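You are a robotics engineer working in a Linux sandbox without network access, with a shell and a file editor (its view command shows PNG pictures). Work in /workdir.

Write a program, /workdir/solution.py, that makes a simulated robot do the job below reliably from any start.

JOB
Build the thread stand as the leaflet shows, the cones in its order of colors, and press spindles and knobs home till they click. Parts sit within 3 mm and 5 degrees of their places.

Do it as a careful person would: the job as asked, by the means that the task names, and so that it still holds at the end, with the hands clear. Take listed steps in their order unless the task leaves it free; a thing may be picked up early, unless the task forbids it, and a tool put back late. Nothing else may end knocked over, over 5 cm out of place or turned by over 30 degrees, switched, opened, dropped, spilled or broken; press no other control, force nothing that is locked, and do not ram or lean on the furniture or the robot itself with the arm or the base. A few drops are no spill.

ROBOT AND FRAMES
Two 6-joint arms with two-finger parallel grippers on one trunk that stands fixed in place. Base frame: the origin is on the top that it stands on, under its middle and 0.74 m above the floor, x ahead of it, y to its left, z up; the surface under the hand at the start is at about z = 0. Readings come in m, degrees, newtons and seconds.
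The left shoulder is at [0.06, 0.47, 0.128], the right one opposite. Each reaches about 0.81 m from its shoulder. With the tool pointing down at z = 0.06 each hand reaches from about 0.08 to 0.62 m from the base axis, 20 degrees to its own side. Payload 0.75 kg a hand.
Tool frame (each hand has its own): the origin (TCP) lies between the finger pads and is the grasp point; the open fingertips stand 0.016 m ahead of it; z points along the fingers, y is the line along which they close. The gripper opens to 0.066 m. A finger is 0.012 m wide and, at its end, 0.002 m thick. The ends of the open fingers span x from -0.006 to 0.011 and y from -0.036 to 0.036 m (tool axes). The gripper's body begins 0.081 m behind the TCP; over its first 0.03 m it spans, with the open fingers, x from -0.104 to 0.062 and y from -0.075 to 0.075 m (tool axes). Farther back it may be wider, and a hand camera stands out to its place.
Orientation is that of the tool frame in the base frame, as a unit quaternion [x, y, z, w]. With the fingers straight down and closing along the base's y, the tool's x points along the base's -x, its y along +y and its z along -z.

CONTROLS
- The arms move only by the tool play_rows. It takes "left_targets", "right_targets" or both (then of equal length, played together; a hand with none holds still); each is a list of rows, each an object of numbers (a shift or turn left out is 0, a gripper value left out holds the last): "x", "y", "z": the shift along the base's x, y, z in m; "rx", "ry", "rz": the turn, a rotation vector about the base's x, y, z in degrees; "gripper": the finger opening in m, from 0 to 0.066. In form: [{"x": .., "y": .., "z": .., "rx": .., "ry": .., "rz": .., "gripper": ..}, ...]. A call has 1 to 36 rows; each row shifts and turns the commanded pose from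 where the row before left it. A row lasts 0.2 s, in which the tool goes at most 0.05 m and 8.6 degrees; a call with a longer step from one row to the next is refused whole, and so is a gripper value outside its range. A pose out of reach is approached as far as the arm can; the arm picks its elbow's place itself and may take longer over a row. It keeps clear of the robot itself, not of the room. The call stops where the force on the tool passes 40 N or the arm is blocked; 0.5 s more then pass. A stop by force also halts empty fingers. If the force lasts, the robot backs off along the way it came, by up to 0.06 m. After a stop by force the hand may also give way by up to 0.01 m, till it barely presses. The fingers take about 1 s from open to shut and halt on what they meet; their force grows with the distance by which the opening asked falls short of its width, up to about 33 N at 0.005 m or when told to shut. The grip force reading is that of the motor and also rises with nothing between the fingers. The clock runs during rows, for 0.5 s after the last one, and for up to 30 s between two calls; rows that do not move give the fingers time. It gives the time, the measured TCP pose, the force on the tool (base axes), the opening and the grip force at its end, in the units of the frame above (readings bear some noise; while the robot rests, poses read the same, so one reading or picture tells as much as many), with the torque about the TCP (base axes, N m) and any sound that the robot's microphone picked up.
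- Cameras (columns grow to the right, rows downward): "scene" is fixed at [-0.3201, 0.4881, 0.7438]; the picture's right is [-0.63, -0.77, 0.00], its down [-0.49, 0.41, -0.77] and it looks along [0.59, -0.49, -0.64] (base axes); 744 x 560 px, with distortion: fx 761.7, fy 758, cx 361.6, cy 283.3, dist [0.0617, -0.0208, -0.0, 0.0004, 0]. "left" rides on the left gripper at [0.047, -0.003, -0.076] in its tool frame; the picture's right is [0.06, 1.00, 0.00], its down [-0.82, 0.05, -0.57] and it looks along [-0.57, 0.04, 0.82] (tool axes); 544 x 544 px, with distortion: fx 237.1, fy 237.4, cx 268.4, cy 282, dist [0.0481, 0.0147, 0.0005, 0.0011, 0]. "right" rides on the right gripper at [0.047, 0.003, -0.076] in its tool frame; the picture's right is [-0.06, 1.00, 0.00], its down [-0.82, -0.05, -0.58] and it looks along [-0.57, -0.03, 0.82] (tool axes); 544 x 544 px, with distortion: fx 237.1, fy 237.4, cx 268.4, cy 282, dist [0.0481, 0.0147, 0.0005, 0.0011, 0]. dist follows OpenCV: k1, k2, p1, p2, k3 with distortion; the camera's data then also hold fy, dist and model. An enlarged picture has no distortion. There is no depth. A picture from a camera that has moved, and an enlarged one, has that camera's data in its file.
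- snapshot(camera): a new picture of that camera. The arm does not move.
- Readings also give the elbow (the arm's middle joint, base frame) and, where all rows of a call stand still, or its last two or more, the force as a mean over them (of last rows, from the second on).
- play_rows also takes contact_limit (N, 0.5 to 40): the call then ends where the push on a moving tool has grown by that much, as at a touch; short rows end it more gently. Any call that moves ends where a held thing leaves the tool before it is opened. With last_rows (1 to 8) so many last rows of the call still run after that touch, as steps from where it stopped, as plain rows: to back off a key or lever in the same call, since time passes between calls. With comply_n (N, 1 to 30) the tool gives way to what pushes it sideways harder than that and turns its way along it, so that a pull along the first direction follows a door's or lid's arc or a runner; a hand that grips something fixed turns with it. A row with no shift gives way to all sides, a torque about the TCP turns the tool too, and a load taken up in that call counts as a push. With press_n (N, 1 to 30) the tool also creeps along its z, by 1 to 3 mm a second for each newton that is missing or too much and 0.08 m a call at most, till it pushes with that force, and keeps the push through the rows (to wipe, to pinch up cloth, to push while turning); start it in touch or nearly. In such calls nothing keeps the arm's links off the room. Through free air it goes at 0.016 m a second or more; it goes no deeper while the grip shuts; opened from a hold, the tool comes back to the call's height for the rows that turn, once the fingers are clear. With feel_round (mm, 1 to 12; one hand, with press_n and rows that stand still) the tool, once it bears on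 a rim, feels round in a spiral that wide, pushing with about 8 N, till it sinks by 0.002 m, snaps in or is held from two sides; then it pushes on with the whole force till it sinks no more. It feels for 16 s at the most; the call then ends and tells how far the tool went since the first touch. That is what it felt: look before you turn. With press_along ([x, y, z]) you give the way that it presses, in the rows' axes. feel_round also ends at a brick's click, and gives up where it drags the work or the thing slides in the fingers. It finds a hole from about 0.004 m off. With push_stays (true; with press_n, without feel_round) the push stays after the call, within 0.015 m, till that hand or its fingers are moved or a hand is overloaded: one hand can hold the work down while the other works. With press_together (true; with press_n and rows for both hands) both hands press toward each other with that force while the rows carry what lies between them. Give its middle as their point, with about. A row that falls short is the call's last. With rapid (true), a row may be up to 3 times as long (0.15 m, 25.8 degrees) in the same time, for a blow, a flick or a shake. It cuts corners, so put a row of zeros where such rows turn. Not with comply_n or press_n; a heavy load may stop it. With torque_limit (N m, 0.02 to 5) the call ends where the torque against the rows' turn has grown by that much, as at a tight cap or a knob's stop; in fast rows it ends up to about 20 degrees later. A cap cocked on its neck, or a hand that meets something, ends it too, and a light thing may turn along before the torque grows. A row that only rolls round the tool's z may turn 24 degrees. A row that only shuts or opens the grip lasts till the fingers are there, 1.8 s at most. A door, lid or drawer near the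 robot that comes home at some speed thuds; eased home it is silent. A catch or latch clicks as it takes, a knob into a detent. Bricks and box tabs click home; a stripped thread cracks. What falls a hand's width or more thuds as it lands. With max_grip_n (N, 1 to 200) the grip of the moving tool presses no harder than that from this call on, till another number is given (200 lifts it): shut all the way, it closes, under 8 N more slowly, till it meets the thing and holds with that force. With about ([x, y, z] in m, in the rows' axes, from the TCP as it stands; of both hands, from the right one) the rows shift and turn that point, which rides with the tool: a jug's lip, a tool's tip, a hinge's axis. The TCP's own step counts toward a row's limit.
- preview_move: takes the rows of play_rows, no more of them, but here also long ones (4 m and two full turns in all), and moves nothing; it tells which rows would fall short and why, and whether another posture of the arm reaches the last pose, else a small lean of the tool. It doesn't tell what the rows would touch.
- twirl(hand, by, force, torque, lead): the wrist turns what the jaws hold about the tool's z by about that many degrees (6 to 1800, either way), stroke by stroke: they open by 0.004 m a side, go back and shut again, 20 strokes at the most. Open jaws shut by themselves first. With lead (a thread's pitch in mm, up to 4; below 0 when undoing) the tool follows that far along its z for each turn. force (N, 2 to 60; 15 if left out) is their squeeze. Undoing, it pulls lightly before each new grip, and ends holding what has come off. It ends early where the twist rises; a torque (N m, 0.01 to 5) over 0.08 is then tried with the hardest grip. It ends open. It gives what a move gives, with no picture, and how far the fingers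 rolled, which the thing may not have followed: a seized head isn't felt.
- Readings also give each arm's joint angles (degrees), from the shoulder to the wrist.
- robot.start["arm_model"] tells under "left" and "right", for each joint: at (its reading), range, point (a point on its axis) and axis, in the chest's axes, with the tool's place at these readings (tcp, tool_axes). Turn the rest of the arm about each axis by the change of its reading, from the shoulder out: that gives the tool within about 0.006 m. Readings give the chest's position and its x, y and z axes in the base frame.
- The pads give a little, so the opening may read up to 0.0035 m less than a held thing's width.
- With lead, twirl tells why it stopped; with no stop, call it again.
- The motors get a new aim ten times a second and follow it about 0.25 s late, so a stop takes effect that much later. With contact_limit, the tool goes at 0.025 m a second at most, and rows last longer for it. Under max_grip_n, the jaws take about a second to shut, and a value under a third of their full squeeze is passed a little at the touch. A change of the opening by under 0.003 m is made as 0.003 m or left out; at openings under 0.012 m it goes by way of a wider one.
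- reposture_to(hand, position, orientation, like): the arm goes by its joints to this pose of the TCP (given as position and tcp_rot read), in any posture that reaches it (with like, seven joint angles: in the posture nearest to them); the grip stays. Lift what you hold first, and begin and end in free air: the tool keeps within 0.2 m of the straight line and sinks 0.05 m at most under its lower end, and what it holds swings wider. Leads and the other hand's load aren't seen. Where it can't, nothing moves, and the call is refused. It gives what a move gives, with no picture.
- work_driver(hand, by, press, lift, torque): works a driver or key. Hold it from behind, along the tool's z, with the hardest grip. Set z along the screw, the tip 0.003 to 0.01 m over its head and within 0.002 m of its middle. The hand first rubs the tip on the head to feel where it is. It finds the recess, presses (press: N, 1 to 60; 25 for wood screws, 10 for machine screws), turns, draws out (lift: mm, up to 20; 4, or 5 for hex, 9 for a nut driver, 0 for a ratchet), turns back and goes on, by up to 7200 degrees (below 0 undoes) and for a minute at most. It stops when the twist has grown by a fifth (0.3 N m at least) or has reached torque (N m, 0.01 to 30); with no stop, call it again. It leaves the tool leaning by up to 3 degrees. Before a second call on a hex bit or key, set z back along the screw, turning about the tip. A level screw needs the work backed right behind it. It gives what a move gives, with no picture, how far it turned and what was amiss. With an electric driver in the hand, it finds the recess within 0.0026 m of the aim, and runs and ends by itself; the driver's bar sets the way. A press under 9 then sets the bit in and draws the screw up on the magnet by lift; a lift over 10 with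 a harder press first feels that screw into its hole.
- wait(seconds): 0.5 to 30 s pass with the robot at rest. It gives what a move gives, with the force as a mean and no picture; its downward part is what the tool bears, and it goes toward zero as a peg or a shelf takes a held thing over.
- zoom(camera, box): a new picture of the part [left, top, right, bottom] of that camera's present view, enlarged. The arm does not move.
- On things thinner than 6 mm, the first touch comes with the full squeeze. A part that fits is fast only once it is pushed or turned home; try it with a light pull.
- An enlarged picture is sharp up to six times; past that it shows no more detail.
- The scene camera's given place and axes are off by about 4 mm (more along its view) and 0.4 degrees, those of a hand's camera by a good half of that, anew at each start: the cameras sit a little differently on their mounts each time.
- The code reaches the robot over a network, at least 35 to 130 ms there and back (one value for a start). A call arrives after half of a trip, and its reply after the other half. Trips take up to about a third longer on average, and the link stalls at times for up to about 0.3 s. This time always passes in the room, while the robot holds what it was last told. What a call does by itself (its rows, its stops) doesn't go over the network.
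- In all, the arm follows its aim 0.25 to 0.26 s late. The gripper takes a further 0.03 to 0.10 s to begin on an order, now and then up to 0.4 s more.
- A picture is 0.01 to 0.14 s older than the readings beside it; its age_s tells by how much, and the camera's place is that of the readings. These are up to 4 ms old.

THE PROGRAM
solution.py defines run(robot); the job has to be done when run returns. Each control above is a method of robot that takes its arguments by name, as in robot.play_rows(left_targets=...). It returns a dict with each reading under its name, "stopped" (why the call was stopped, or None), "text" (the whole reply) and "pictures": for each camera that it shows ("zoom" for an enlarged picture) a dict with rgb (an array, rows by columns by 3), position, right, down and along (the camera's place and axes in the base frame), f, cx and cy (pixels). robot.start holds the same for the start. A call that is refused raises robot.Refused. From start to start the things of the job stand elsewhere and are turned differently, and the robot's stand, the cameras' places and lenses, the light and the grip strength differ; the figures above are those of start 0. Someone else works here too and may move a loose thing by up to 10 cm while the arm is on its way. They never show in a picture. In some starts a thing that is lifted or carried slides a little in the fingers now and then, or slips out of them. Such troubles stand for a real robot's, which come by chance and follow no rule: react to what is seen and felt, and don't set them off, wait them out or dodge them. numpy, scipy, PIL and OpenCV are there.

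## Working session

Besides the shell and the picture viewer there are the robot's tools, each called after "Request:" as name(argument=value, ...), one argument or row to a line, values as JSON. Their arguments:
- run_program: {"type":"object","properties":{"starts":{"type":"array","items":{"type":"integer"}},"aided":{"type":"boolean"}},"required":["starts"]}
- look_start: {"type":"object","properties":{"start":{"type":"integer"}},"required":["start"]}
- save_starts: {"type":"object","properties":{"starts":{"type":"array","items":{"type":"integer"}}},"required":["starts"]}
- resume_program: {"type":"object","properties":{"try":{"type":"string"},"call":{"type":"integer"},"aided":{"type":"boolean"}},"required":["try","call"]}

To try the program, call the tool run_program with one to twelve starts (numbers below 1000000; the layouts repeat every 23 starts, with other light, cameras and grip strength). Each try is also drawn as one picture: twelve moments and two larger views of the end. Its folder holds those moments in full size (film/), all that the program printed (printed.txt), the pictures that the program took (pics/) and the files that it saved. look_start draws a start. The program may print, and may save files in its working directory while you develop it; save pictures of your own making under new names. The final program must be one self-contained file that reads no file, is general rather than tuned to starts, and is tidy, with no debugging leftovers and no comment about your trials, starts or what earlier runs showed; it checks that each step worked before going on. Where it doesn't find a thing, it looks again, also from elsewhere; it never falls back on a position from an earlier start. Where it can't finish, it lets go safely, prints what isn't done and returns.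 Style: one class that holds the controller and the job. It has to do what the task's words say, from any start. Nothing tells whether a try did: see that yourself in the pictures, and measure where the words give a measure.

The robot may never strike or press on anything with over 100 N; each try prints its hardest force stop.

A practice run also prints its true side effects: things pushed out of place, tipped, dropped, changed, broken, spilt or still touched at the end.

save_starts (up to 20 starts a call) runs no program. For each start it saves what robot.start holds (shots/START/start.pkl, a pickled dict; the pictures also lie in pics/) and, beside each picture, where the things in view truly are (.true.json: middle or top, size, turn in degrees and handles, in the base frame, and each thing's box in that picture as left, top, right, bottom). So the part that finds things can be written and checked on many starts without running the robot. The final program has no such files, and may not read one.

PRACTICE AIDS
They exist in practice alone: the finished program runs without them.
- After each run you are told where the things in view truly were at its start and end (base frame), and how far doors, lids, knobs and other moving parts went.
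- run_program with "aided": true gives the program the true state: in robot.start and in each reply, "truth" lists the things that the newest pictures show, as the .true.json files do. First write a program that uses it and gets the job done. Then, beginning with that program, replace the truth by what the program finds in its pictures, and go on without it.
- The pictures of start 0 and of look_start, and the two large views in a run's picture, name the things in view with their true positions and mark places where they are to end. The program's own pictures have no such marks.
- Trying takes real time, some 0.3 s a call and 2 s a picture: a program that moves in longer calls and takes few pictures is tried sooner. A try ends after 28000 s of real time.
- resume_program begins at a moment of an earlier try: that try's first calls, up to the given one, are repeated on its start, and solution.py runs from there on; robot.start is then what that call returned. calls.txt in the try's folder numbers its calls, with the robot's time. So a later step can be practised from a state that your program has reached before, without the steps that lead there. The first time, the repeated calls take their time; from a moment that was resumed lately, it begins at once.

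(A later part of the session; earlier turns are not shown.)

```bash
cd /workdir && cat src/00_head.py src/10_math.py src/20_shapes.py
```

```text
"""Builds the thread stand: spindles, felt pads, cones, guide posts, guide bar and knobs."""
from collections import Counter
from itertools import permutations, product
from types import SimpleNamespace as Record

import cv2
import numpy as np
from scipy.optimize import least_squares
from scipy.spatial import cKDTree
from scipy.spatial.transform import Rotation

HANDS = ("left", "right")
SIDE = {"left": 1.0, "right": -1.0}
RODS = ("spindle", "post")
UP = np.array([0.0, 0.0, 1.0])

# The arms: link lengths (m); each joint's limits, half friction band, jitter per move (rad), sag (rad/m) and stiffness (N m/rad).
UPPER_ARM, UPPER_BEND, FOREARM, HAND = 0.30585, 0.19595, 0.3, 0.1997
JOINT_LOW = np.radians([-170, -98, 24, -170, 12, -170])
JOINT_HIGH = np.radians([170, 67, 168, 170, 121, 170])
FRICTION = np.radians([0.32, 0.54, 0.4, 0.17, 0.13, 0.32])
JITTER = np.radians([0.15, 0.15, 0.15, 0.11, 0.11, 0.13])
SAG = np.radians([0, 2.05, 1.63, 2.3, 0.8, 0])
STIFFNESS = np.array([43, 265, 227, 10.4, 37, 10.4])
OPEN = 0.066
TIP = np.array([0.002, 0.0, 0.016])
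SIGHT = np.array([-0.6, 0.0, 0.8])
CRUISE, HOVER = 0.09, 0.02

# A finger's cross sections, as z, span in x and span in y outward from its pad (tool frame, m).
FINGER = ((0.018, (-0.006, 0.010), (-0.001, 0.004)), (-0.03, (-0.02, 0.0175), (0.002, 0.03)),
          (-0.05, (-0.03, 0.022), (0.004, 0.03)), (-0.072, (-0.022, 0.022), (0.004, 0.03)))

# The stand's base, in its own axes: x along the holes from "1" to "4", y away from the number strip.
BASE_TOP = 0.021
HOLE_X = np.array([-0.148, -0.093, -0.031, 0.031, 0.093, 0.148])
HOLE_RADIUS = 0.0062
EYELET_X = HOLE_X[1:5]

# The rack that the rods come in, the rest under the bar and the leaflet (m).
RACK_TOP, RACK_FLOOR, REST_TOP = 0.0245, 0.005, 0.012
RACK_HOLES = [(x, y) for y in (-0.0225, 0.0225) for x in (-0.045, 0.0, 0.045)]
LEAFLET_SLOPE = np.radians(60)
DRAWN_CONES = np.array([(-0.025, 0.046, 0), (-0.0055, 0.043, 0), (0.0135, 0.040, 0), (0.033, 0.037, 0)])

# Colours, as spans of hue, saturation and brightness, with the table taken as white.
GAMMA = 2.1
CONE_COLOURS = ("red", "yellow", "green", "blue")
COLOURS = {
    "red": ((-18, 9), (0.5, 1), (0.15, 9)), "yellow": ((38, 62), (0.55, 1), (0.3, 9)),
    "green": ((100, 165), (0.4, 1), (0.12, 9)), "blue": ((205, 248), (0.45, 1), (0.15, 9)),
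    "orange": ((10, 29), (0.6, 1), (0.4, 9)), "wood": ((22, 44), (0.22, 0.58), (0.7, 9)),
    "dark": ((-40, 320), (0, 0.3), (0, 0.66)), "pale": ((-40, 320), (0, 0.24), (1.2, 9)),
    "table": ((-40, 320), (0, 0.15), (0.72, 1.2)),
}

# The turned parts, in mm from the foot up: outline (z, r), bore radius and rims (z, r, 1 if brighter outside).
TURNED = {
    "spindle": Record(outline=((0, 4.5), (2.5, 6), (93.5, 6), (96, 4.5)), bore=-1,
                      rims=((2.5, 6, 0), (93.5, 6, 0), (96, 4.5, 0))),
    "post": Record(outline=((0, 4.5), (2.5, 6), (151, 6), (151.01, 4), (168, 4), (171, 2.4)), bore=-1,
                   rims=((2.5, 6, 0), (151, 6, -1), (171, 2.4, -1))),
    "pad": Record(outline=((0, 24), (9, 24), (10, 23)), bore=6.8,
                  rims=((0, 24, 1), (9, 24, 0), (10, 7.8, 0), (9, 6.8, 0))),
    "cone": Record(outline=((0, 22), (4, 22), (8, 20.7), (58, 17), (63, 10), (70, 10)), bore=6.75,
                   rims=((0, 12.7, 0), (0, 22, -1), (8, 20.7, 1), (58, 17, 0), (63, 10, -1), (70, 10, 0), (70, 6.75, 1))),
    "knob": Record(outline=((0, 9), (16.8, 9), (20, 6)), bore=-1,
                   rims=((0, 4.3, 1), (0.3, 9, 0), (16.8, 9, 0), (20, 6, 0))),
}

# Each part taken roughly as a roller: the height of its middle, half its length and its radius (m).
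ROLLER = {"spindle": (0.048, 0.048, 0.006), "post": (0.0855, 0.0855, 0.006), "pad": (0.005, 0.005, 0.024),
          "cone": (0.034, 0.026, 0.019), "knob": (0.01, 0.01, 0.009), "bar": (0.0045, 0.16, 0.011)}

# Everything on the table, as name, kind and colour.
THINGS = [("base", "base", "pale"), ("leaflet", "leaflet", None), ("rack", "rack", "wood"), ("bar", "bar", "dark"), ("rest", "rest", None),
          *((f"{colour} cone", "cone", colour) for colour in CONE_COLOURS),
          *((f"{kind} {k + 1}", kind, colour) for kind, colour, n in (("pad", "dark", 4), ("knob", "orange", 2), ("spindle", None, 4), ("post", None, 2))
            for k in range(n))]

# How each kind is held: its width, the openings to come with and to close to, how deep in the fingers, at what heights and leans (degrees).
GRIP = {
    "spindle": Record(width=0.012, gape=0.024, pinch=0, depth=0.008, heights=(0.08, 0.092, 0.065, 0.05), leans=(0, -4, 10, -10, 20, 30, 40, 52, 90)),
    "post": Record(width=0.012, gape=0.024, pinch=0, depth=0.008, heights=(0.135, 0.12, 0.105, 0.09, 0.075, 0.06), leans=(0, 10, -10, 20, 30, 38, 46, 54, 90)),
    "pad": Record(width=0.048, gape=0.064, pinch=0.0445, depth=0.003, heights=(0.005,), leans=(0, 10, -10, 20, 40, 90)),
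    "cone": Record(width=0.036, gape=0.056, pinch=0, depth=0.008, heights=(0.048, 0.034), leans=(0, 10, -10, 20, 30, 45, 55, 70, 95, 135)),
    "knob": Record(width=0.018, gape=0.034, pinch=0, depth=0.008, heights=(0.011,), leans=(0, 10, -10, 20, 30, 40, 48, 90, 135)),
    "bar": Record(width=0.022, gape=0.04, pinch=0, depth=0.006, heights=(0.0045,), leans=(0, 10, 20, 28, 35)),
}

# Where each kind goes: its foot's height over the base's top, how far it slides on or in, and how far short of home a catch stops it.
SEAT = {
    "spindle": Record(z=-0.016, slide=0.016, catch=0.0013), "post": Record(z=-0.016, slide=0.016, catch=0.0),
    "pad": Record(z=0.0, slide=0.08, catch=0.0), "cone": Record(z=0.01, slide=0.07, catch=0.0),
    "bar": Record(z=0.135, slide=0.02, catch=0.0), "knob": Record(z=0.144, slide=0.011, catch=0.0013),
}

# Places (x, y, lean) from which the hands look over the table, each on its own side.
OUTLOOKS = ((0.08, 0.21, 0), (0.25, 0.08, 0), (0.28, 0.31, 0), (0.43, 0.31, 8), (0.39, 0.1, 12))

def unit(v):
    return v / np.maximum(np.linalg.norm(v, axis=-1, keepdims=True), 1e-12)


def turn_z(a):
    c, s = np.cos(a), np.sin(a)
    return np.array([[c, -s, 0], [s, c, 0], [0, 0, 1.0]])


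def turn_y(a):
    c, s = np.cos(a), np.sin(a)
    return np.array([[c, 0, s], [0, 1.0, 0], [-s, 0, c]])


def turn_x(a):
    c, s = np.cos(a), np.sin(a)
    return np.array([[1.0, 0, 0], [0, c, -s], [0, s, c]])


def turn(vector):
    return cv2.Rodrigues(np.asarray(vector, float))[0]


def turn_vector(R):
    return Rotation.from_matrix(R).as_rotvec()


def frame(p=(0, 0, 0), R=np.eye(3)):
    T = np.eye(4)
    T[:3, :3], T[:3, 3] = R, p
    return T


def inverse(T):
    return frame(-T[:3, :3].T @ T[:3, 3], T[:3, :3].T)


def carry(T, points):
    return np.asarray(points) @ T[:3, :3].T + T[:3, 3]


def shifted(T, by):
    return frame(T[:3, 3] + by, T[:3, :3])


def level_pose(x, z):
    return frame((x[0], x[1], z), turn_z(x[2]))


def yaw_of(T):
    return np.arctan2(T[1, 0], T[0, 0])


def tool_axes(heading, lean=0.0):
    """Fingers down, leaning toward the heading; they close across it, the camera is behind."""
    return turn_z(heading) @ turn_y(np.pi - lean)


def arm_points(shoulder, q):
    """Elbow, wrist and tool frame of an arm with joint angles q."""
    waist = turn_z(q[0])
    elbow = shoulder + UPPER_ARM * (waist @ turn_y(q[1] + UPPER_BEND))[:, 2]
    fore = waist @ turn_y(q[1] + q[2])
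    wrist = elbow + FOREARM * fore[:, 2]
    R = fore @ turn_z(q[3]) @ turn_y(q[4]) @ turn_z(q[5])
    return elbow, wrist, frame(wrist + HAND * R[:, 2], R)


def arm_angles(shoulder, T):
    """Joint angles for a tool frame, elbow up; the arm is stretched toward what is out of reach."""
    w = T[:3, 3] - HAND * T[:3, 2] - shoulder
    bend = np.arccos(np.clip((w @ w - UPPER_ARM ** 2 - FOREARM ** 2) / (2 * UPPER_ARM * FOREARM), -1, 1))
    lift = np.arctan2(np.hypot(w[0], w[1]), w[2]) - np.arctan2(FOREARM * np.sin(bend), UPPER_ARM + FOREARM * np.cos(bend))
    waist = np.arctan2(w[1], w[0])
    M = (turn_z(waist) @ turn_y(lift + bend)).T @ T[:3, :3]
    return np.array([waist, lift - UPPER_BEND, bend + UPPER_BEND, np.arctan2(M[1, 2], M[0, 2]),
                     np.arccos(np.clip(M[2, 2], -1, 1)), np.arctan2(M[2, 1], -M[2, 0])])


def new_view(rgb):
    colours = np.ascontiguousarray(rgb, np.float32)
    grey = colours.mean(2)
    grain = float(np.abs(np.diff(cv2.blur(grey, (1, 3)), axis=1)).clip(0, 4).mean())
    return Record(colours=colours, grey=grey, grain=grain, free=np.pad(np.ones_like(grey[3:-3, 3:-3], np.uint8), 3), hsv=None)


def project(view, points, pose=None):
    """Pixels of points in a view; pose replaces the camera's own."""
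    pose = view.pose if pose is None else pose
    c = (np.asarray(points) - pose[:3, 3]) @ pose[:3, :3]
    return view.f * c[..., :2] / np.maximum(c[..., 2:], 1e-3) + view.centre


def rays(view, pixels):
    n = (np.asarray(pixels, float) - view.centre) / view.f
    return unit(np.concatenate([n, np.ones(n.shape[:-1] + (1,))], -1) @ view.pose[:3, :3].T)


def on_level(view, pixels, z):
    """Where the lines of sight through the pixels meet the level z."""
    d, eye = rays(view, pixels), view.pose[:3, 3]
    return eye + d * (z - eye[2]) / np.minimum(d[..., 2:], -1e-3)


def pixel_area(view, pixels, z):
    """How much of the level z one pixel covers."""
    d = rays(view, pixels)
    return (z - view.pose[2, 3]) ** 2 * (d @ view.pose[:3, 2] / np.maximum(-d[..., 2], 1e-3)) ** 3 / view.f ** 2


def sample(image, pixels, how=cv2.INTER_LINEAR):
    pixels = np.asarray(pixels, np.float32)
    flat = pixels if pixels.ndim == 3 else pixels.reshape(1, -1, 2)
    out = cv2.remap(image, np.clip(flat, -9, 9999), None, how, borderMode=cv2.BORDER_CONSTANT)
    return out.reshape(pixels.shape[:-1] + image.shape[2:])


def joint_torques(shoulder, q, point, force, moment=(0, 0, 0)):
    """What each joint has to give for the hand to push with a force at a point."""
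    elbow, wrist, T = arm_points(shoulder, q)
    across, fore = turn_z(q[0])[:, 1], unit(wrist - elbow)
    axes = np.array([UP, across, across, fore, turn(q[3] * fore) @ across, T[:3, 2]])
    return (axes * (np.cross(point - np.array([shoulder, shoulder, elbow, elbow, wrist, wrist]), force) + moment)).sum(1)

def balls_between(a, b, r_a, r_b=None):
    """A row of balls (x, y, z, radius) that fills a rod or a cone."""
    a, b, r_b = np.asarray(a, float), np.asarray(b, float), r_a if r_b is None else r_b
    n = int(np.ceil(np.linalg.norm(b - a) / (0.9 * min(r_a, r_b)))) + 1
    return np.linspace(np.r_[a, r_a], np.r_[b, r_b], n)


def balls_in_slab(x, y, z, r):
    xs, ys = (np.linspace(lo + r, hi - r, int(np.ceil((hi - lo) / (1.3 * r)))) for lo, hi in (x, y))
    return np.array([[a, b, z, r] for a in xs for b in ys])


def balls_in_ring(radius, z, r, n):
    a = np.arange(n) * 2 * np.pi / n
    return np.c_[radius * np.cos(a), radius * np.sin(a), np.full(n, z), np.full(n, r)]


def carry_balls(T, balls):
    return np.c_[carry(T, balls[:, :3]), balls[:, 3]]


def bottom(balls):
    return (balls[:, 2] - balls[:, 3]).min()


BALLS = {
    "spindle": balls_between((0, 0, 0.005), (0, 0, 0.091), 0.0063),
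    "post": np.r_[balls_between((0, 0, 0.005), (0, 0, 0.146), 0.0063), balls_between((0, 0, 0.154), (0, 0, 0.167), 0.0043)],
    "pad": np.r_[balls_in_ring(0.019, 0.005, 0.0055, 20), balls_in_ring(0.012, 0.005, 0.005, 8)],
    "cone": np.r_[balls_between((0, 0, 0.019), (0, 0, 0.050), 0.020, 0.016), [[0, 0, 0.061, 0.0105]],
                  balls_in_ring(0.017, 0.005, 0.005, 14)],
    "knob": np.array([[0, 0, 0.009, 0.0095], [0, 0, 0.012, 0.0095]]),
    "bar": balls_in_slab((-0.16, 0.16), (-0.011, 0.011), 0.0045, 0.0055),
    "base": balls_in_slab((-0.168, 0.168), (-0.048, 0.036), -0.010, 0.0105),
    "rack": balls_in_slab((-0.067, 0.067), (-0.045, 0.045), 0.0125, 0.0125),
    "rest": np.concatenate([balls_between((x, -0.017, 0.006), (x, 0.017, 0.006), 0.007) for x in (-0.062, 0.062)]
                           + [balls_between((-0.055, 0, 0.002), (0.055, 0, 0.002), 0.005)]),
    "leaflet": np.r_[balls_in_slab((-0.215, 0.215), (0, 0.06), -0.008, 0.009), balls_in_slab((-0.22, 0.22), (0.04, 0.31), -0.018, 0.02),
                     [(x, y, -1.7 * (0.29 - y), 0.025) for x in (-0.19, 0.19) for y in np.arange(0.16, 0.28, 0.012)]],
}

# The number strip, and the light brim in front of it, which look like a dark part and like a rod.
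STRIP, BRIM = (balls_between((-half, y, 0), (half, y, 0), r) for half, y, r in ((0.115, -0.0375, 0.005), (0.125, -0.047, 0.002)))


def hand_boxes(opening):
    """The gripper as boxes (middle, half size) in the tool frame; the last four are its body."""
    w = 500 * opening
    finger = np.array([[-5, 9, w, w + 4, 11, 16], [-7, 10, w, w + 7, 5, 11], [-9, 12, w, w + 11, -1, 5],
                       [-13, 15, w + 1, w + 16, -10, -1], [-19, 20, w + 2, w + 23, -22, -10],
                       [-28, 28, w + 3, w + 29, -50, -22], [-21, 21, w + 5, w + 29, -78, -50]], float)
    body = np.array([[-28, 28, -77, 77, -102, -78], [20, 63, -12, 12, -90, -70],
                     [-113, -28, -26, 26, -138, -96], [-36, 36, -36, 36, -225, -100]], float)
    spans = np.r_[finger, finger[:, [0, 1, 3, 2, 4, 5]] * [1, 1, -1, -1, 1, 1], body].reshape(-1, 3, 2) / 1000
    return spans.mean(2), (spans[:, :, 1] - spans[:, :, 0]) / 2


def undersides(boxes, T):
    """The height of each box's lowest corner."""
    middle, half = boxes
    return carry(T, middle)[:, 2] - half @ np.abs(T[2, :3])


def gap_to_boxes(boxes, T, balls):
    middle, half = boxes
    local = (balls[:, :3] - T[:3, 3]) @ T[:3, :3]
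    near = np.linalg.norm(local - (-0.01, 0, -0.09), axis=1) - balls[:, 3] < 0.19
    if not near.any():
        return 0.05
    out = np.abs(local[near, None] - middle) - half
    gaps = np.linalg.norm(np.maximum(out, 0), axis=2) + np.minimum(out.max(2), 0)
    return float((gaps.min(1) - balls[near, 3]).min())


def gap_to_link(a, b, radius, balls):
    s = np.clip((balls[:, :3] - a) @ (b - a) / ((b - a) @ (b - a)), 0, 1)
    return float((np.linalg.norm(balls[:, :3] - a - s[:, None] * (b - a), axis=1) - balls[:, 3]).min() - radius)


def gap_to_balls(these, balls):
    middle = these[:, :3].mean(0)
    span = (np.linalg.norm(these[:, :3] - middle, axis=1) + these[:, 3]).max()
    near = balls[np.linalg.norm(balls[:, :3] - middle, axis=1) - balls[:, 3] < span + 0.05]
    if not len(near):
        return 0.05
    return float((np.linalg.norm(these[:, None, :3] - near[:, :3], axis=2) - near[:, 3] - these[:, 3:]).min())


def fronts(eye, balls):
    """The point of each ball that is nearest to the eye."""
    return balls[:, :3] + balls[:, 3:] * unit(eye - balls[:, :3])


def blocked(eye, points, balls):
    """Which points the balls hide from the eye."""
    sight, to_ball, radius = points - eye, balls[:, :3] - eye, balls[:, 3] - 0.0015
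    far = np.linalg.norm(sight, axis=1, keepdims=True)
    along = (sight / far) @ to_ball.T
    inside = radius ** 2 - (to_ball ** 2).sum(1) + along ** 2
    return ((inside > 0) & (along > 0) & (along - np.sqrt(np.abs(inside)) < far)).any(1)
```

```bash
cd /workdir && cat src/30_vision.py src/40_spot.py src/45_stray.py
```

```text
def edge(points, across, along, sign):
    """Rows of an edge model. sign: 1 if brighter toward across, -1 if darker, 0 if not known."""
    points = np.asarray(points, float)
    return np.c_[points, np.broadcast_to(across, points.shape), np.broadcast_to(along, points.shape), np.full(len(points), sign)]


def line_edge(a, b, n, across, sign=1):
    return edge(np.linspace(a, b, n), across, unit(np.subtract(b, a)), sign)


def ring_edge(middle, radius, n, sign=1):
    a = np.arange(n) * 2 * np.pi / n
    out = np.c_[np.cos(a), np.sin(a), np.zeros(n)]
    return edge(middle + radius * out, out, np.cross(UP, out), sign)


def slab_edge(x, y, z, corner, spacing, sign):
    """The outline of a level rectangle, without its corners; across points outward."""
    nx, ny = (int((hi - lo - 2 * corner) / spacing) + 2 for lo, hi in (x, y))
    return np.concatenate([line_edge((x[0] + corner, y[k], z), (x[1] - corner, y[k], z), nx, (0, 2 * k - 1, 0), sign) for k in (0, 1)]
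                          + [line_edge((x[k], y[0] + corner, z), (x[k], y[1] - corner, z), ny, (2 * k - 1, 0, 0), sign) for k in (0, 1)])


FLAT_EDGES = {
    "base": np.concatenate([slab_edge((-0.168, 0.168), (-0.048, 0.036), 0, 0.01, 0.005, -1),
                            slab_edge((-0.12, 0.12), (-0.045, -0.03), 0.0003, 0.002, 0.005, 1)]
                           + [ring_edge((x, 0, 0), HOLE_RADIUS, 24) for x in HOLE_X]),
    "bar": np.concatenate([slab_edge((-0.16, 0.16), (-0.011, 0.011), 0.009, 0.005, 0.005, 0)]
                          + [ring_edge((x, 0, 0.009), 0.0045, 16, 0) for x in HOLE_X[::5]]
                          + [ring_edge((x, 0, 0.0091), r, 14, sign) for x in EYELET_X for r, sign in ((0.0055, -1), (0.0029, 1))]),
    "rack": slab_edge((-0.067, 0.067), (-0.0443, 0.0443), RACK_TOP, 0.006, 0.004, 0),
    "leaflet": slab_edge((-0.21, 0.21), (0, 0.3), 0, 0.005, 0.008, -1),
}


def model_edges(kind, eye):
    """The edges of a thing that show from the eye, all in the thing's own frame."""
    if kind in FLAT_EDGES:
        return FLAT_EDGES[kind]
    shape = TURNED[kind]
    outline = np.array(shape.outline) / 1000
    edges = [ring_edge((0, 0, z / 1000), r / 1000, 36, sign) for z, r, sign in shape.rims]
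    for (z0, r0), (z1, r1) in zip(outline, outline[1:]):
        if z1 - z0 > 0.007:
            cosine = (r0 + (r1 - r0) * (eye[2] - z0) / (z1 - z0)) / max(np.hypot(eye[0], eye[1]), 1e-6)
            for side in (-1, 1) if abs(cosine) < 0.97 else ():
                out = turn_z(np.arctan2(eye[1], eye[0]) + side * np.arccos(cosine))[:, 0]
                edges.append(line_edge(r0 * out + z0 * UP, r1 * out + z1 * UP, int(np.sqrt(z1 - z0) * 100), out, 0))
    edges = np.concatenate(edges)
    ahead = edges[:, None, :3] + unit(eye - edges[:, :3])[:, None] * np.geomspace(0.001, 0.18, 30)[:, None]
    radius = np.hypot(ahead[..., 0], ahead[..., 1])
    inside = (radius < np.interp(ahead[..., 2], *outline.T, left=0, right=0) - 1e-4) & (radius > shape.bore / 1000 + 1e-4)
    return edges[~inside.any(1)]


def in_sight(view, points, screen=np.zeros((0, 4))):
    """Which points lie in the picture, not hidden by the fingers or by the balls of the screen."""
    eye = view.pose[:3, 3]
    shown = (sample(view.free, project(view, points), cv2.INTER_NEAREST) > 0) & (unit(points - eye) @ view.pose[:3, 2] > 0.2)
    if shown.any():
        shown[shown] = ~blocked(eye, points[shown], screen)
    return shown


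def trace_edges(view, T, edges, reach):
    """Seeks each edge of a model placed at T across its projection, up to reach pixels away."""
    points = carry(T, edges[:, :3])
    at = project(view, points)
    across, along = (project(view, points + 1e-4 * edges[:, k:k + 3] @ T[:3, :3].T) - at for k in (3, 6))
    along = unit(along)
    normal = np.c_[-along[:, 1], along[:, 0]]
    normal *= np.sign((across * normal).sum(1) + 1e-12)[:, None]
    steps = np.arange(-reach - 1.0, reach + 1.01, 0.5)
    spots = at[:, None] + normal[:, None] * steps[:, None]
    colours = np.maximum(sum(sample(view.colours, spots + k * along[:, None], cv2.INTER_CUBIC) for k in (-1, 0, 1)) / 3, 0)

    def slopes(profile):
        rise, sign = profile[:, 2:] - profile[:, :-2], edges[:, 9:]
        return np.where(sign == 0, np.sqrt((rise ** 2).mean(2)), sign * rise.mean(2))

    slope = slopes(colours ** GAMMA)
    row, k = np.arange(len(at)), np.clip(slope.argmax(1), 1, slope.shape[1] - 2)
    a, b, c = slope[row, k - 1], slope[row, k], slope[row, k + 1]
    found = at + normal * (steps[k + 1] + 0.5 * np.clip(0.5 * (a - c) / np.minimum(a - 2 * b + c, -1e-9), -1, 1))[:, None]
    good = (slopes(colours)[row, k] > 3 + 2.5 * view.grain) & (b >= a) & (b >= c) & (sample(view.free, found, cv2.INTER_NEAREST) > 0)
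    return Record(view=view, points=edges[good, :3], pixels=found[good], normal=normal[good], shown=len(edges))


def fit_pose(views, kind, T, spread, reaches, pivot=(0, 0, 0), screen=np.zeros((0, 4)), squash=1.0):
    """Fits a thing's pose to the edges in the views, starting from T.

    spread tells how far it may be off: along and about its own axes, turning about the pivot.
    reaches are the search widths (m), screen holds the balls of other things that may hide it,
    and squash is the share of its width along y that is left in a grip."""
    spread, x = np.asarray(spread, float), np.zeros(6)
    free = np.diag(spread)[spread > 0]

    def pose(x):
        return T @ frame(x[:3] + pivot, turn(x[3:])) @ frame(np.negative(pivot))

    def misses(x):
        P = pose(x)
        return np.concatenate([((project(e.view, carry(P, e.points)) - e.pixels) * e.normal).sum(1) for e in seen])

    for reach in reaches:
        seen, noise, P = [], [], pose(x)
        for view in views:
            eye = view.pose[:3, 3]
            edges = model_edges(kind, carry(inverse(P), eye)) * np.r_[np.tile((1, squash, 1), 3), 1]
            edges = edges[in_sight(view, carry(P, edges[:, :3]), screen)]
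            if len(edges):
                scale = view.f / np.median((carry(P, edges[:, :3]) - eye) @ view.pose[:3, 2])
                seen.append(trace_edges(view, P, edges, np.clip(reach * scale, 1.5, 60)))
                noise += [max(0.3, reach * scale / 6)] * len(seen[-1].points)
        if len(noise) < 10:
            return Record(pose=T, share=0.0, count=0, shown=sum(e.shown for e in seen), cover=np.diag(spread ** 2))
        noise = np.array(noise)
        for _ in range(3):
            miss = misses(x)
            J = np.stack([(misses(x + 1e-3 * d) - miss) / 1e-3 for d in free], 1)
            step = np.zeros(len(free))
            for _ in range(6):
                weight = 0.25 / (noise ** 2 + (miss + J @ step) ** 2)
                H = J.T @ (J * weight[:, None]) + np.eye(len(free))
                step = -np.linalg.solve(H, J.T @ (weight * miss) + x[spread > 0] / spread[spread > 0])
            x = x + step @ free
            if np.abs(J @ step).max() < 0.5:
                break
    count, shown = int((np.abs(misses(x)) < np.maximum(0.7, 2 * noise)).sum()), sum(e.shown for e in seen)
    return Record(pose=pose(x), share=count / shown, count=count, shown=shown, cover=free.T @ np.linalg.inv(H) @ free)


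def dark_spots(view):
    """Pixels of small round dark spots on a light ground."""
    size = int(0.03 * view.f / max(view.pose[2, 3], 0.1)) | 1
    ground = cv2.morphologyEx(view.grey, cv2.MORPH_CLOSE, cv2.getStructuringElement(cv2.MORPH_RECT, (size, size)))
    mask = (view.grey < 0.68 * ground) & (ground > 0.65 * np.percentile(view.grey, 97)) & (view.free > 0)
    _, _, stats, middles = cv2.connectedComponentsWithStats(mask.astype(np.uint8))
    area = stats[:, 4] * pixel_area(view, middles, BASE_TOP)
    near = np.linalg.norm(on_level(view, middles, BASE_TOP)[:, :2] - (0.2, 0), axis=1) < 0.36
    return middles[(stats[:, 4] > 8) & (stats[:, 4] > 0.5 * stats[:, 2] * stats[:, 3]) & (area > 3e-5) & (area < 3.5e-4) & near]


def spot_base(view, near=None):
    """Finds the empty base by its row of holes, in a view whose pose may be some degrees off."""
    pixels = dark_spots(view)
    spots = on_level(view, pixels, BASE_TOP)
    guesses = []
    for i, j in zip(*np.nonzero(np.abs(np.linalg.norm(spots[:, None] - spots, axis=2) / 0.121 - 1) < 0.25)):
        for k in range(4):
            step = (spots[j] - spots[i]) / (HOLE_X[k + 2] - HOLE_X[k])
            holes = spots[i] + (HOLE_X - HOLE_X[k])[:, None] * step
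            T = frame(holes.mean(0), turn_z(np.arctan2(step[1], step[0])))
            if near is not None and (T[:3, 0] @ near[:3, 0] < 0.95 or np.linalg.norm(T[:3, 3] - near[:3, 3]) > 0.06):
                continue
            gaps = np.linalg.norm(holes[:, None] - spots, axis=2)
            hit = gaps.min(1) < 0.016
            strip, beside = (sample(view.grey, project(view, carry(T, [(x, y, 0) for x in np.linspace(-0.1, 0.1, 15)]))) for y in (-0.0375, 0.018))
            dark = ((strip < 0.6 * beside) & (strip > 0)).mean()
            if hit.sum() >= 4 and dark > 0.3:
                guesses.append((hit.sum() + 2 * dark, T, hit, pixels[gaps.argmin(1)[hit]]))
    best, tried = None, set()
    for _, T, hit, matched in sorted(guesses, key=lambda g: -g[0]):
        key = hit.tobytes() + matched.tobytes()
        if key in tried or len(tried) == 5:
            continue
        tried.add(key)
        holes, eye = np.c_[HOLE_X, np.zeros((6, 2))][hit], view.pose[:3, 3]

        def moved(x):
            swing = frame(eye, turn(x[:3])) @ frame(-eye)
            return swing @ shifted(T, x[3:6]) @ frame(R=turn_z(x[6]))

        x = least_squares(lambda x: np.r_[(project(view, carry(moved(x), holes)) - matched).ravel() / 0.5,
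                                         x / (0.04, 0.04, 0.04, 0.1, 0.1, 0.004, 0.1)], np.zeros(7), x_scale=0.01).x
        fit = fit_pose([view], "base", moved(x), (0.02, 0.02, 0.02, 0.1, 0.1, 0.1), (0.006, 0.004, 0.002, 0.001, 0.0005, 0.0005))
        if fit.share > 0.65 and fit.count > 130 and (best is None or fit.count > best.count):
            best = fit
            if fit.share > 0.8:
                break
    return best



def coloured(view, colour):
    """The mask of a colour in a wide view, with the table taken as white."""
    if view.hsv is None:
        table = np.array([(x, y, 0) for x in np.arange(0.03, 0.48, 0.01) for y in np.arange(-0.42, 0.42, 0.01)])
        table = table[in_sight(view, table)]
        white = np.median(sample(view.colours, project(view, table)) if len(table) > 50 else view.colours[view.free > 0], 0)
        view.hsv = cv2.cvtColor(view.colours / np.maximum(white, 1), cv2.COLOR_RGB2HSV)
        view.hsv[..., 0] = (view.hsv[..., 0] + 40) % 360 - 40
    return cv2.inRange(view.hsv, *np.transpose(COLOURS[colour]).astype(float)) & view.free


def masked(view, balls):
    """The view without the parts of it that the balls cover."""
    free, c = view.free.copy(), carry(inverse(view.pose), balls[:, :3])
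    ahead = unit(c)[:, 2] > 0.4
    radii = view.f * (balls[:, 3] + 0.003) * np.linalg.norm(c, axis=1) / np.maximum(c[:, 2], 1e-3) ** 2
    for pixel, radius in zip(project(view, balls[ahead, :3]), radii[ahead]):
        cv2.circle(free, pixel.astype(int), int(min(radius, 999)) + 1, 0, -1)
    return Record(**{**vars(view), "free": free})


def in_workspace(points):
    return (np.abs(np.asarray(points)[..., :2] - (0.3, 0)) < (0.37, 0.56)).all(-1)


def blobs(view, colour, z, least, most):
    """The middle pixels of the patches of a colour whose area, if they lie at the level z, is within bounds."""
    mask = cv2.morphologyEx(coloured(view, colour), cv2.MORPH_OPEN, np.ones((2, 2)))
    _, _, stats, middles = cv2.connectedComponentsWithStats(mask)
    points, area = on_level(view, middles, z), stats[:, 4] * pixel_area(view, middles, z)
    return middles[1:][((area > least) & (area < most) & (stats[:, 4] > 12) & in_workspace(points))[1:]]


def flat_shapes(views, colour, z, half, angles, least, step=0.003):
    """Level poses at which a rectangle of that half size (a disc, for a single number) has the colour and its surround has not."""
    grid = np.stack(np.broadcast_arrays(np.arange(-0.1, 0.7, step)[:, None], np.arange(-0.6, 0.6, step), z), -1)
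    hits, looks = np.zeros((2, *grid.shape[:2]), np.float32)
    for view in views:
        pixels, sight = project(view, grid), unit(grid - view.pose[:3, 3])
        weight = (sample(view.free, pixels, cv2.INTER_NEAREST) > 0) * (sight @ view.pose[:3, 2] > 0.3) * np.maximum(-sight[..., 2] - 0.4, 0) ** 2
        hits, looks = hits + weight * sample(coloured(view, colour), pixels, cv2.INTER_NEAREST), looks + weight
    seen, hits = np.float32(looks > 0), np.float32(hits / np.maximum(looks, 1e-9))
    reach = int(np.linalg.norm(half) / step) + 6
    x, y = np.mgrid[-reach:reach + 1, -reach:reach + 1] * step
    best, best_angle = np.zeros((2, *seen.shape))
    for a in angles:
        if np.isscalar(half):
            out = np.hypot(x, y) - half
        else:
            out = np.maximum(np.abs(x * np.cos(a) + y * np.sin(a)) - half[0], np.abs(y * np.cos(a) - x * np.sin(a)) - half[1])
        shares = []
        for zone in (out < -0.002, (out > 0.005) & (out < 0.014)):
            hit, looked = (cv2.filter2D(image, -1, np.float32(zone / zone.sum()), borderType=cv2.BORDER_CONSTANT) for image in (hits, seen))
            shares.append(hit / np.maximum(looked, 0.8 if not shares else 0.3))
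        score = shares[0] - shares[1]
        best_angle, best = np.where(score > best, a, best_angle), np.maximum(best, score)
    peaks = np.argwhere((best > least) & (best == cv2.dilate(best, np.ones((15, 15)))))
    return [level_pose((*grid[i, j, :2], best_angle[i, j]), z) for i, j in sorted(peaks, key=lambda p: -best[tuple(p)])[:8]]


def spot_leaflet(view):
    """Finds the leaflet by the row of four cones in its picture of the finished stand."""
    drawn = DRAWN_CONES @ turn_x(LEAFLET_SLOPE).T
    z = drawn[:, 2].mean() + 0.005
    spots = [(colour, on_level(view, pixel, z)) for colour in CONE_COLOURS for pixel in blobs(view, colour, z, 6e-5, 8e-4)]
    rows = []
    for (first, a), (last, b) in permutations(spots, 2):
        if first != last and b[1] < a[1] - 0.04 and np.linalg.norm(b - a) < 0.07:
            row = [min(spots, key=lambda s: np.linalg.norm(s[1] - p)) for p in np.linspace(a, b, 4)]
            if {colour for colour, _ in row} == set(CONE_COLOURS):
                rows.append(row)
    for row in rows:
        points = np.array([on_level(view, project(view, p), height + 0.005) for (_, p), height in zip(row, drawn[:, 2])])
        along, drawn_along = points[3] - points[0], drawn[3] - drawn[0]
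        yaw = np.arctan2(along[1], along[0]) - np.arctan2(drawn_along[1], drawn_along[0])
        foot = points.mean(0) - turn_z(yaw) @ drawn.mean(0)
        T = frame(foot, turn_z(yaw) @ turn_x(LEAFLET_SLOPE))
        fit = fit_pose([view], "leaflet", T, (0.01, 0.005, 0.01, 0.02, 0.08, 0.05), (0.02, 0.012, 0.006, 0.003, 0.002))
        level = abs(fit.pose[2, 3]) < 0.012 and abs(fit.pose[2, 0]) < 0.03
        if level and fit.share > 0.45 and fit.count > 30 and np.linalg.norm(carry(fit.pose, DRAWN_CONES) - points, axis=1).max() < 0.012:
            return Record(pose=fit.pose, order=[colour for colour, _ in row], share=fit.share)
    return None


def evidence(view, colour, screen):
    """The view, with pictures that are high on a thing of that colour; a rod is known as a light streak."""
    light = np.float32(coloured(view, colour)) if colour else np.log(view.colours[..., 2] + 20) / 0.15
    view, mm = masked(view, screen), 0.001 * view.f / view.pose[2, 3]
    light, kernel = cv2.GaussianBlur(light, (0, 0), 0.8 * mm), np.ones((int(3 * mm) | 1,) * 2)
    view.inner, view.outer = cv2.dilate(light, kernel), cv2.erode(light, kernel)
    view.seeds = np.argwhere((light - cv2.blur(light, (int((120 if colour else 30) * mm),) * 2) > 0.4) & (view.free > 0))[:, ::-1]
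    view.seeds = view.seeds[in_workspace(on_level(view, view.seeds, 0.03)) & (rays(view, view.seeds)[:, 2] < -0.55)]
    return view


def likeness(views, kind, middles, axes):
    """How well rollers with those middles and axes stand out in the views, judged on lines across them."""
    _, half, radius = ROLLER[kind]
    along, weights = np.r_[np.linspace(-0.88, 0.88, 9), -1, 1], np.r_[np.ones(9), -2, -2]
    hits, looks, shadow = 0, 4, 0.005 if kind in ("pad", "bar") else 0.0015
    for view in views:
        sight = unit(middles - view.pose[:3, 3])
        across, facing = unit(np.cross(axes, sight)), np.abs((axes * sight).sum(1, keepdims=True))
        straight, cap = half * np.sqrt(1.0001 - facing ** 2), radius * facing + 1e-4
        width = radius * np.sqrt(1 - np.clip((np.abs(along) * (straight + cap) - straight) / cap, 0, 0.88) ** 2)
        lines = (middles[:, None] + (along * half)[:, None] * axes[:, None]
                 + (along * cap + (0.0035 + shadow) * np.trunc(along))[..., None] * np.cross(sight, across)[:, None])
        rises, shown = [], sight @ view.pose[:3, 2:3] > 0.4
        for side in (-across[:, None], across[:, None]):
            inner, outer = (project(view, lines + (width + extra)[..., None] * side) for extra in (-0.004, shadow))
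            rises.append(sample(view.inner, inner) - sample(view.outer, outer))
            shown = shown & (sample(view.free, inner, cv2.INTER_NEAREST) > 0) & (sample(view.free, outer, cv2.INTER_NEAREST) > 0)
        hits, looks = hits + (np.clip(np.minimum(*rises), 0, 1) * shown) @ weights, looks + shown[:, :9].sum(1)
    return hits / looks


def roller_poses(views, kind, balls, around, within, luck):
    """Groups of poses of a part that may lie any way up, the likeliest first, found by drawing many and bettering the best.

    The part is expected to lie about that near to a point, outside the balls, and to rest on them or on the table."""
    middle, half, radius = ROLLER[kind]
    points = np.concatenate([np.zeros((0, 3))] + [
        on_level(view, view.seeds[luck.integers(len(view.seeds), size=n)], 0.004 + luck.exponential(0.02, (n, 1)).clip(0, 0.15))
        for view in views for n in [30000 // len(views)] if len(view.seeds)])
    points = points[np.linalg.norm(points[:, :2] - around[:2], axis=1) < 2 * within + half]
    if len(points) < 20:
        return []
    axes = unit(luck.normal(size=points.shape) * np.array([(1, 1, 0), (1, 1, 0), (1, 1, 0.3), (1, 1, 1), (0.01, 0.01, 1)])[luck.integers(5, size=len(points))])
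    middles, size, tree = points + luck.uniform(-0.5, 0.5, (len(points), 1)) * half * axes, max(half, radius), cKDTree(balls[:, :3])
    for step in (0.01, 0.008, 0.006, 0.004, 0.003, 0.002, 0.001, 0):
        lowest = half * np.abs(axes[:, 2]) + (0.005 if kind == "bar" else radius * np.hypot(*axes.T[:2])) - 0.001
        middles[:, 2] = np.maximum(middles[:, 2], lowest)
        distance, nearest = tree.query(middles[:, None] + half * np.linspace(-0.9, 0.9, 7)[:, None] * axes[:, None], distance_upper_bound=0.06)
        gaps = distance - np.r_[balls[:, 3], 0][nearest]
        afloat = np.clip(np.minimum(middles[:, 2] - lowest, gaps.min(1) - radius - 0.002), 0, 0.01)
        far = np.linalg.norm(middles[:, :2] - around[:2], axis=1) / within
        scores = likeness(views, kind, middles, axes) - (gaps < 0).mean(1) - 20 * afloat - 0.15 * np.minimum(far, 1.4) ** 2
        if step == 0.01:
            order = np.argsort(-scores)[:4000]
            cells = (middles[order, :2] // 0.04) @ (1, 100)
            best = order[np.sort(np.concatenate([np.flatnonzero(cells == cell)[:15] for cell in set(cells)]))][:200]
        else:
            best = scores.reshape(-1, 20).argmax(1) + 20 * np.arange(len(scores) // 20)
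        middles, axes, scores = (np.repeat(values[best], 20, 0) for values in (middles, axes, scores))
        shakes = step * luck.random((len(axes), 1)) * (np.arange(len(axes)) % 20 > 0)[:, None]
        middles = middles + shakes * (0.6 * luck.normal(size=axes.shape) + half / 0.03 * axes * luck.normal(size=shakes.shape))
        axes = unit(axes + 0.6 * shakes / size * luck.normal(size=axes.shape))
    groups = []
    for k in 20 * np.argsort(-scores[::20])[:(scores[::20] > 0.2).sum()]:
        group = next((group for group in groups if np.linalg.norm(middles[k] - middles[group[0]]) < 0.025 + half / 2), None)
        if group is None:
            groups.append([k])
            if len(groups) < 5: LOG("  likely", kind, round(scores[k], 2), middles[k] * 1e3, axes[k])  # dev
        elif all(np.linalg.norm(middles[k] - middles[j]) + size * np.linalg.norm(np.cross(axes[k], axes[j])) > min(0.006, size / 2) for j in group):
            group.append(k)
    return [[frame(middles[k], axis_frame(kind, way * axes[k])) @ frame(-middle * UP) for k in group[:8] for way in (1, -1)] for group in groups]


def best_roller(views, kind, poses, screen, solid):
    """The best fit of a part to the views from any of the poses; it is judged view by view, as they differ a little."""
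    middle, half, radius = ROLLER[kind]
    swing, pivot = 0.005 / max(half, radius), middle * UP
    spread = np.array([0.005, 0.005, 0.005, 0.1 if kind == "bar" else swing, swing, swing * (kind == "bar")])

    def possible(pose):
        own = carry_balls(pose, BALLS[kind])
        return bottom(own) > -0.008 and (gap_to_balls(own, solid) > -0.008 or (kind in RODS and abs(pose[2, 2]) > 0.99))

    def fitted(poses):
        fits = [fit_pose(views, kind, T, spread, (0.008, 0.004, 0.002), pivot, screen) for T in poses]
        return sorted((fit for fit in fits if possible(fit.pose)), key=lambda fit: -fit.count)[:4]

    fits = fitted(poses)
    if fits and half > 0.04:
        along, ways = (np.eye(3)[0], [fits[0].pose]) if kind == "bar" else (UP, [fits[0].pose, reverse(kind, fits[0].pose)])
        fits = fits[:2] + fitted([T @ frame(d * along) for T in ways for d in np.arange(-0.5 * half, 0.5 * half, 0.008)])
    for fit in fits:
        singles = [fit_pose([view], kind, fit.pose, spread * (0.3, 0.3, 0.3, 0.1, 0.1, 0.1), (0.003, 0.0015, 0.0007, 0.0005), pivot, screen) for view in views]
        due = [max(single.shown, 0.7 * len(model_edges(kind, carry(inverse(fit.pose), view.pose[:3, 3])))) for single, view in zip(singles, views)]
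        fit.share = sum(single.count for single in singles) / sum(due)
        LOG("    fit", kind, round(fit.share, 2), [(round(s.share, 2), s.count) for s in singles], carry(fit.pose, pivot) * 1e3, fit.pose[:3, 2]) if VERBOSE else 0  # dev
    return max(fits, key=lambda fit: fit.share, default=Record(pose=poses[0], share=0.0))


def reverse(kind, pose):
    return pose @ frame(2 * ROLLER[kind][0] * UP, turn_y(np.pi))


def axis_frame(kind, axis):
    """The axes of a part with that long or turning axis, its y level."""
    R = turn_z(np.arctan2(axis[1], axis[0])) @ turn_y(np.arccos(np.clip(axis[2], -1, 1)))
    return R @ turn_y(-np.pi / 2) if kind == "bar" else R


def resting_pose(kind, spot, R):
    """The pose of a part that is turned so and touches the table, its middle over the spot."""
    T = frame(spot, R) @ frame(-ROLLER[kind][0] * UP)
    if kind not in TURNED:
        return shifted(T, -bottom(carry_balls(T, BALLS[kind])) * UP)
    return shifted(T, (max(r * np.hypot(*R[:2, 2]) - z * R[2, 2] for z, r in TURNED[kind].outline) / 1000 - T[2, 3]) * UP)
```

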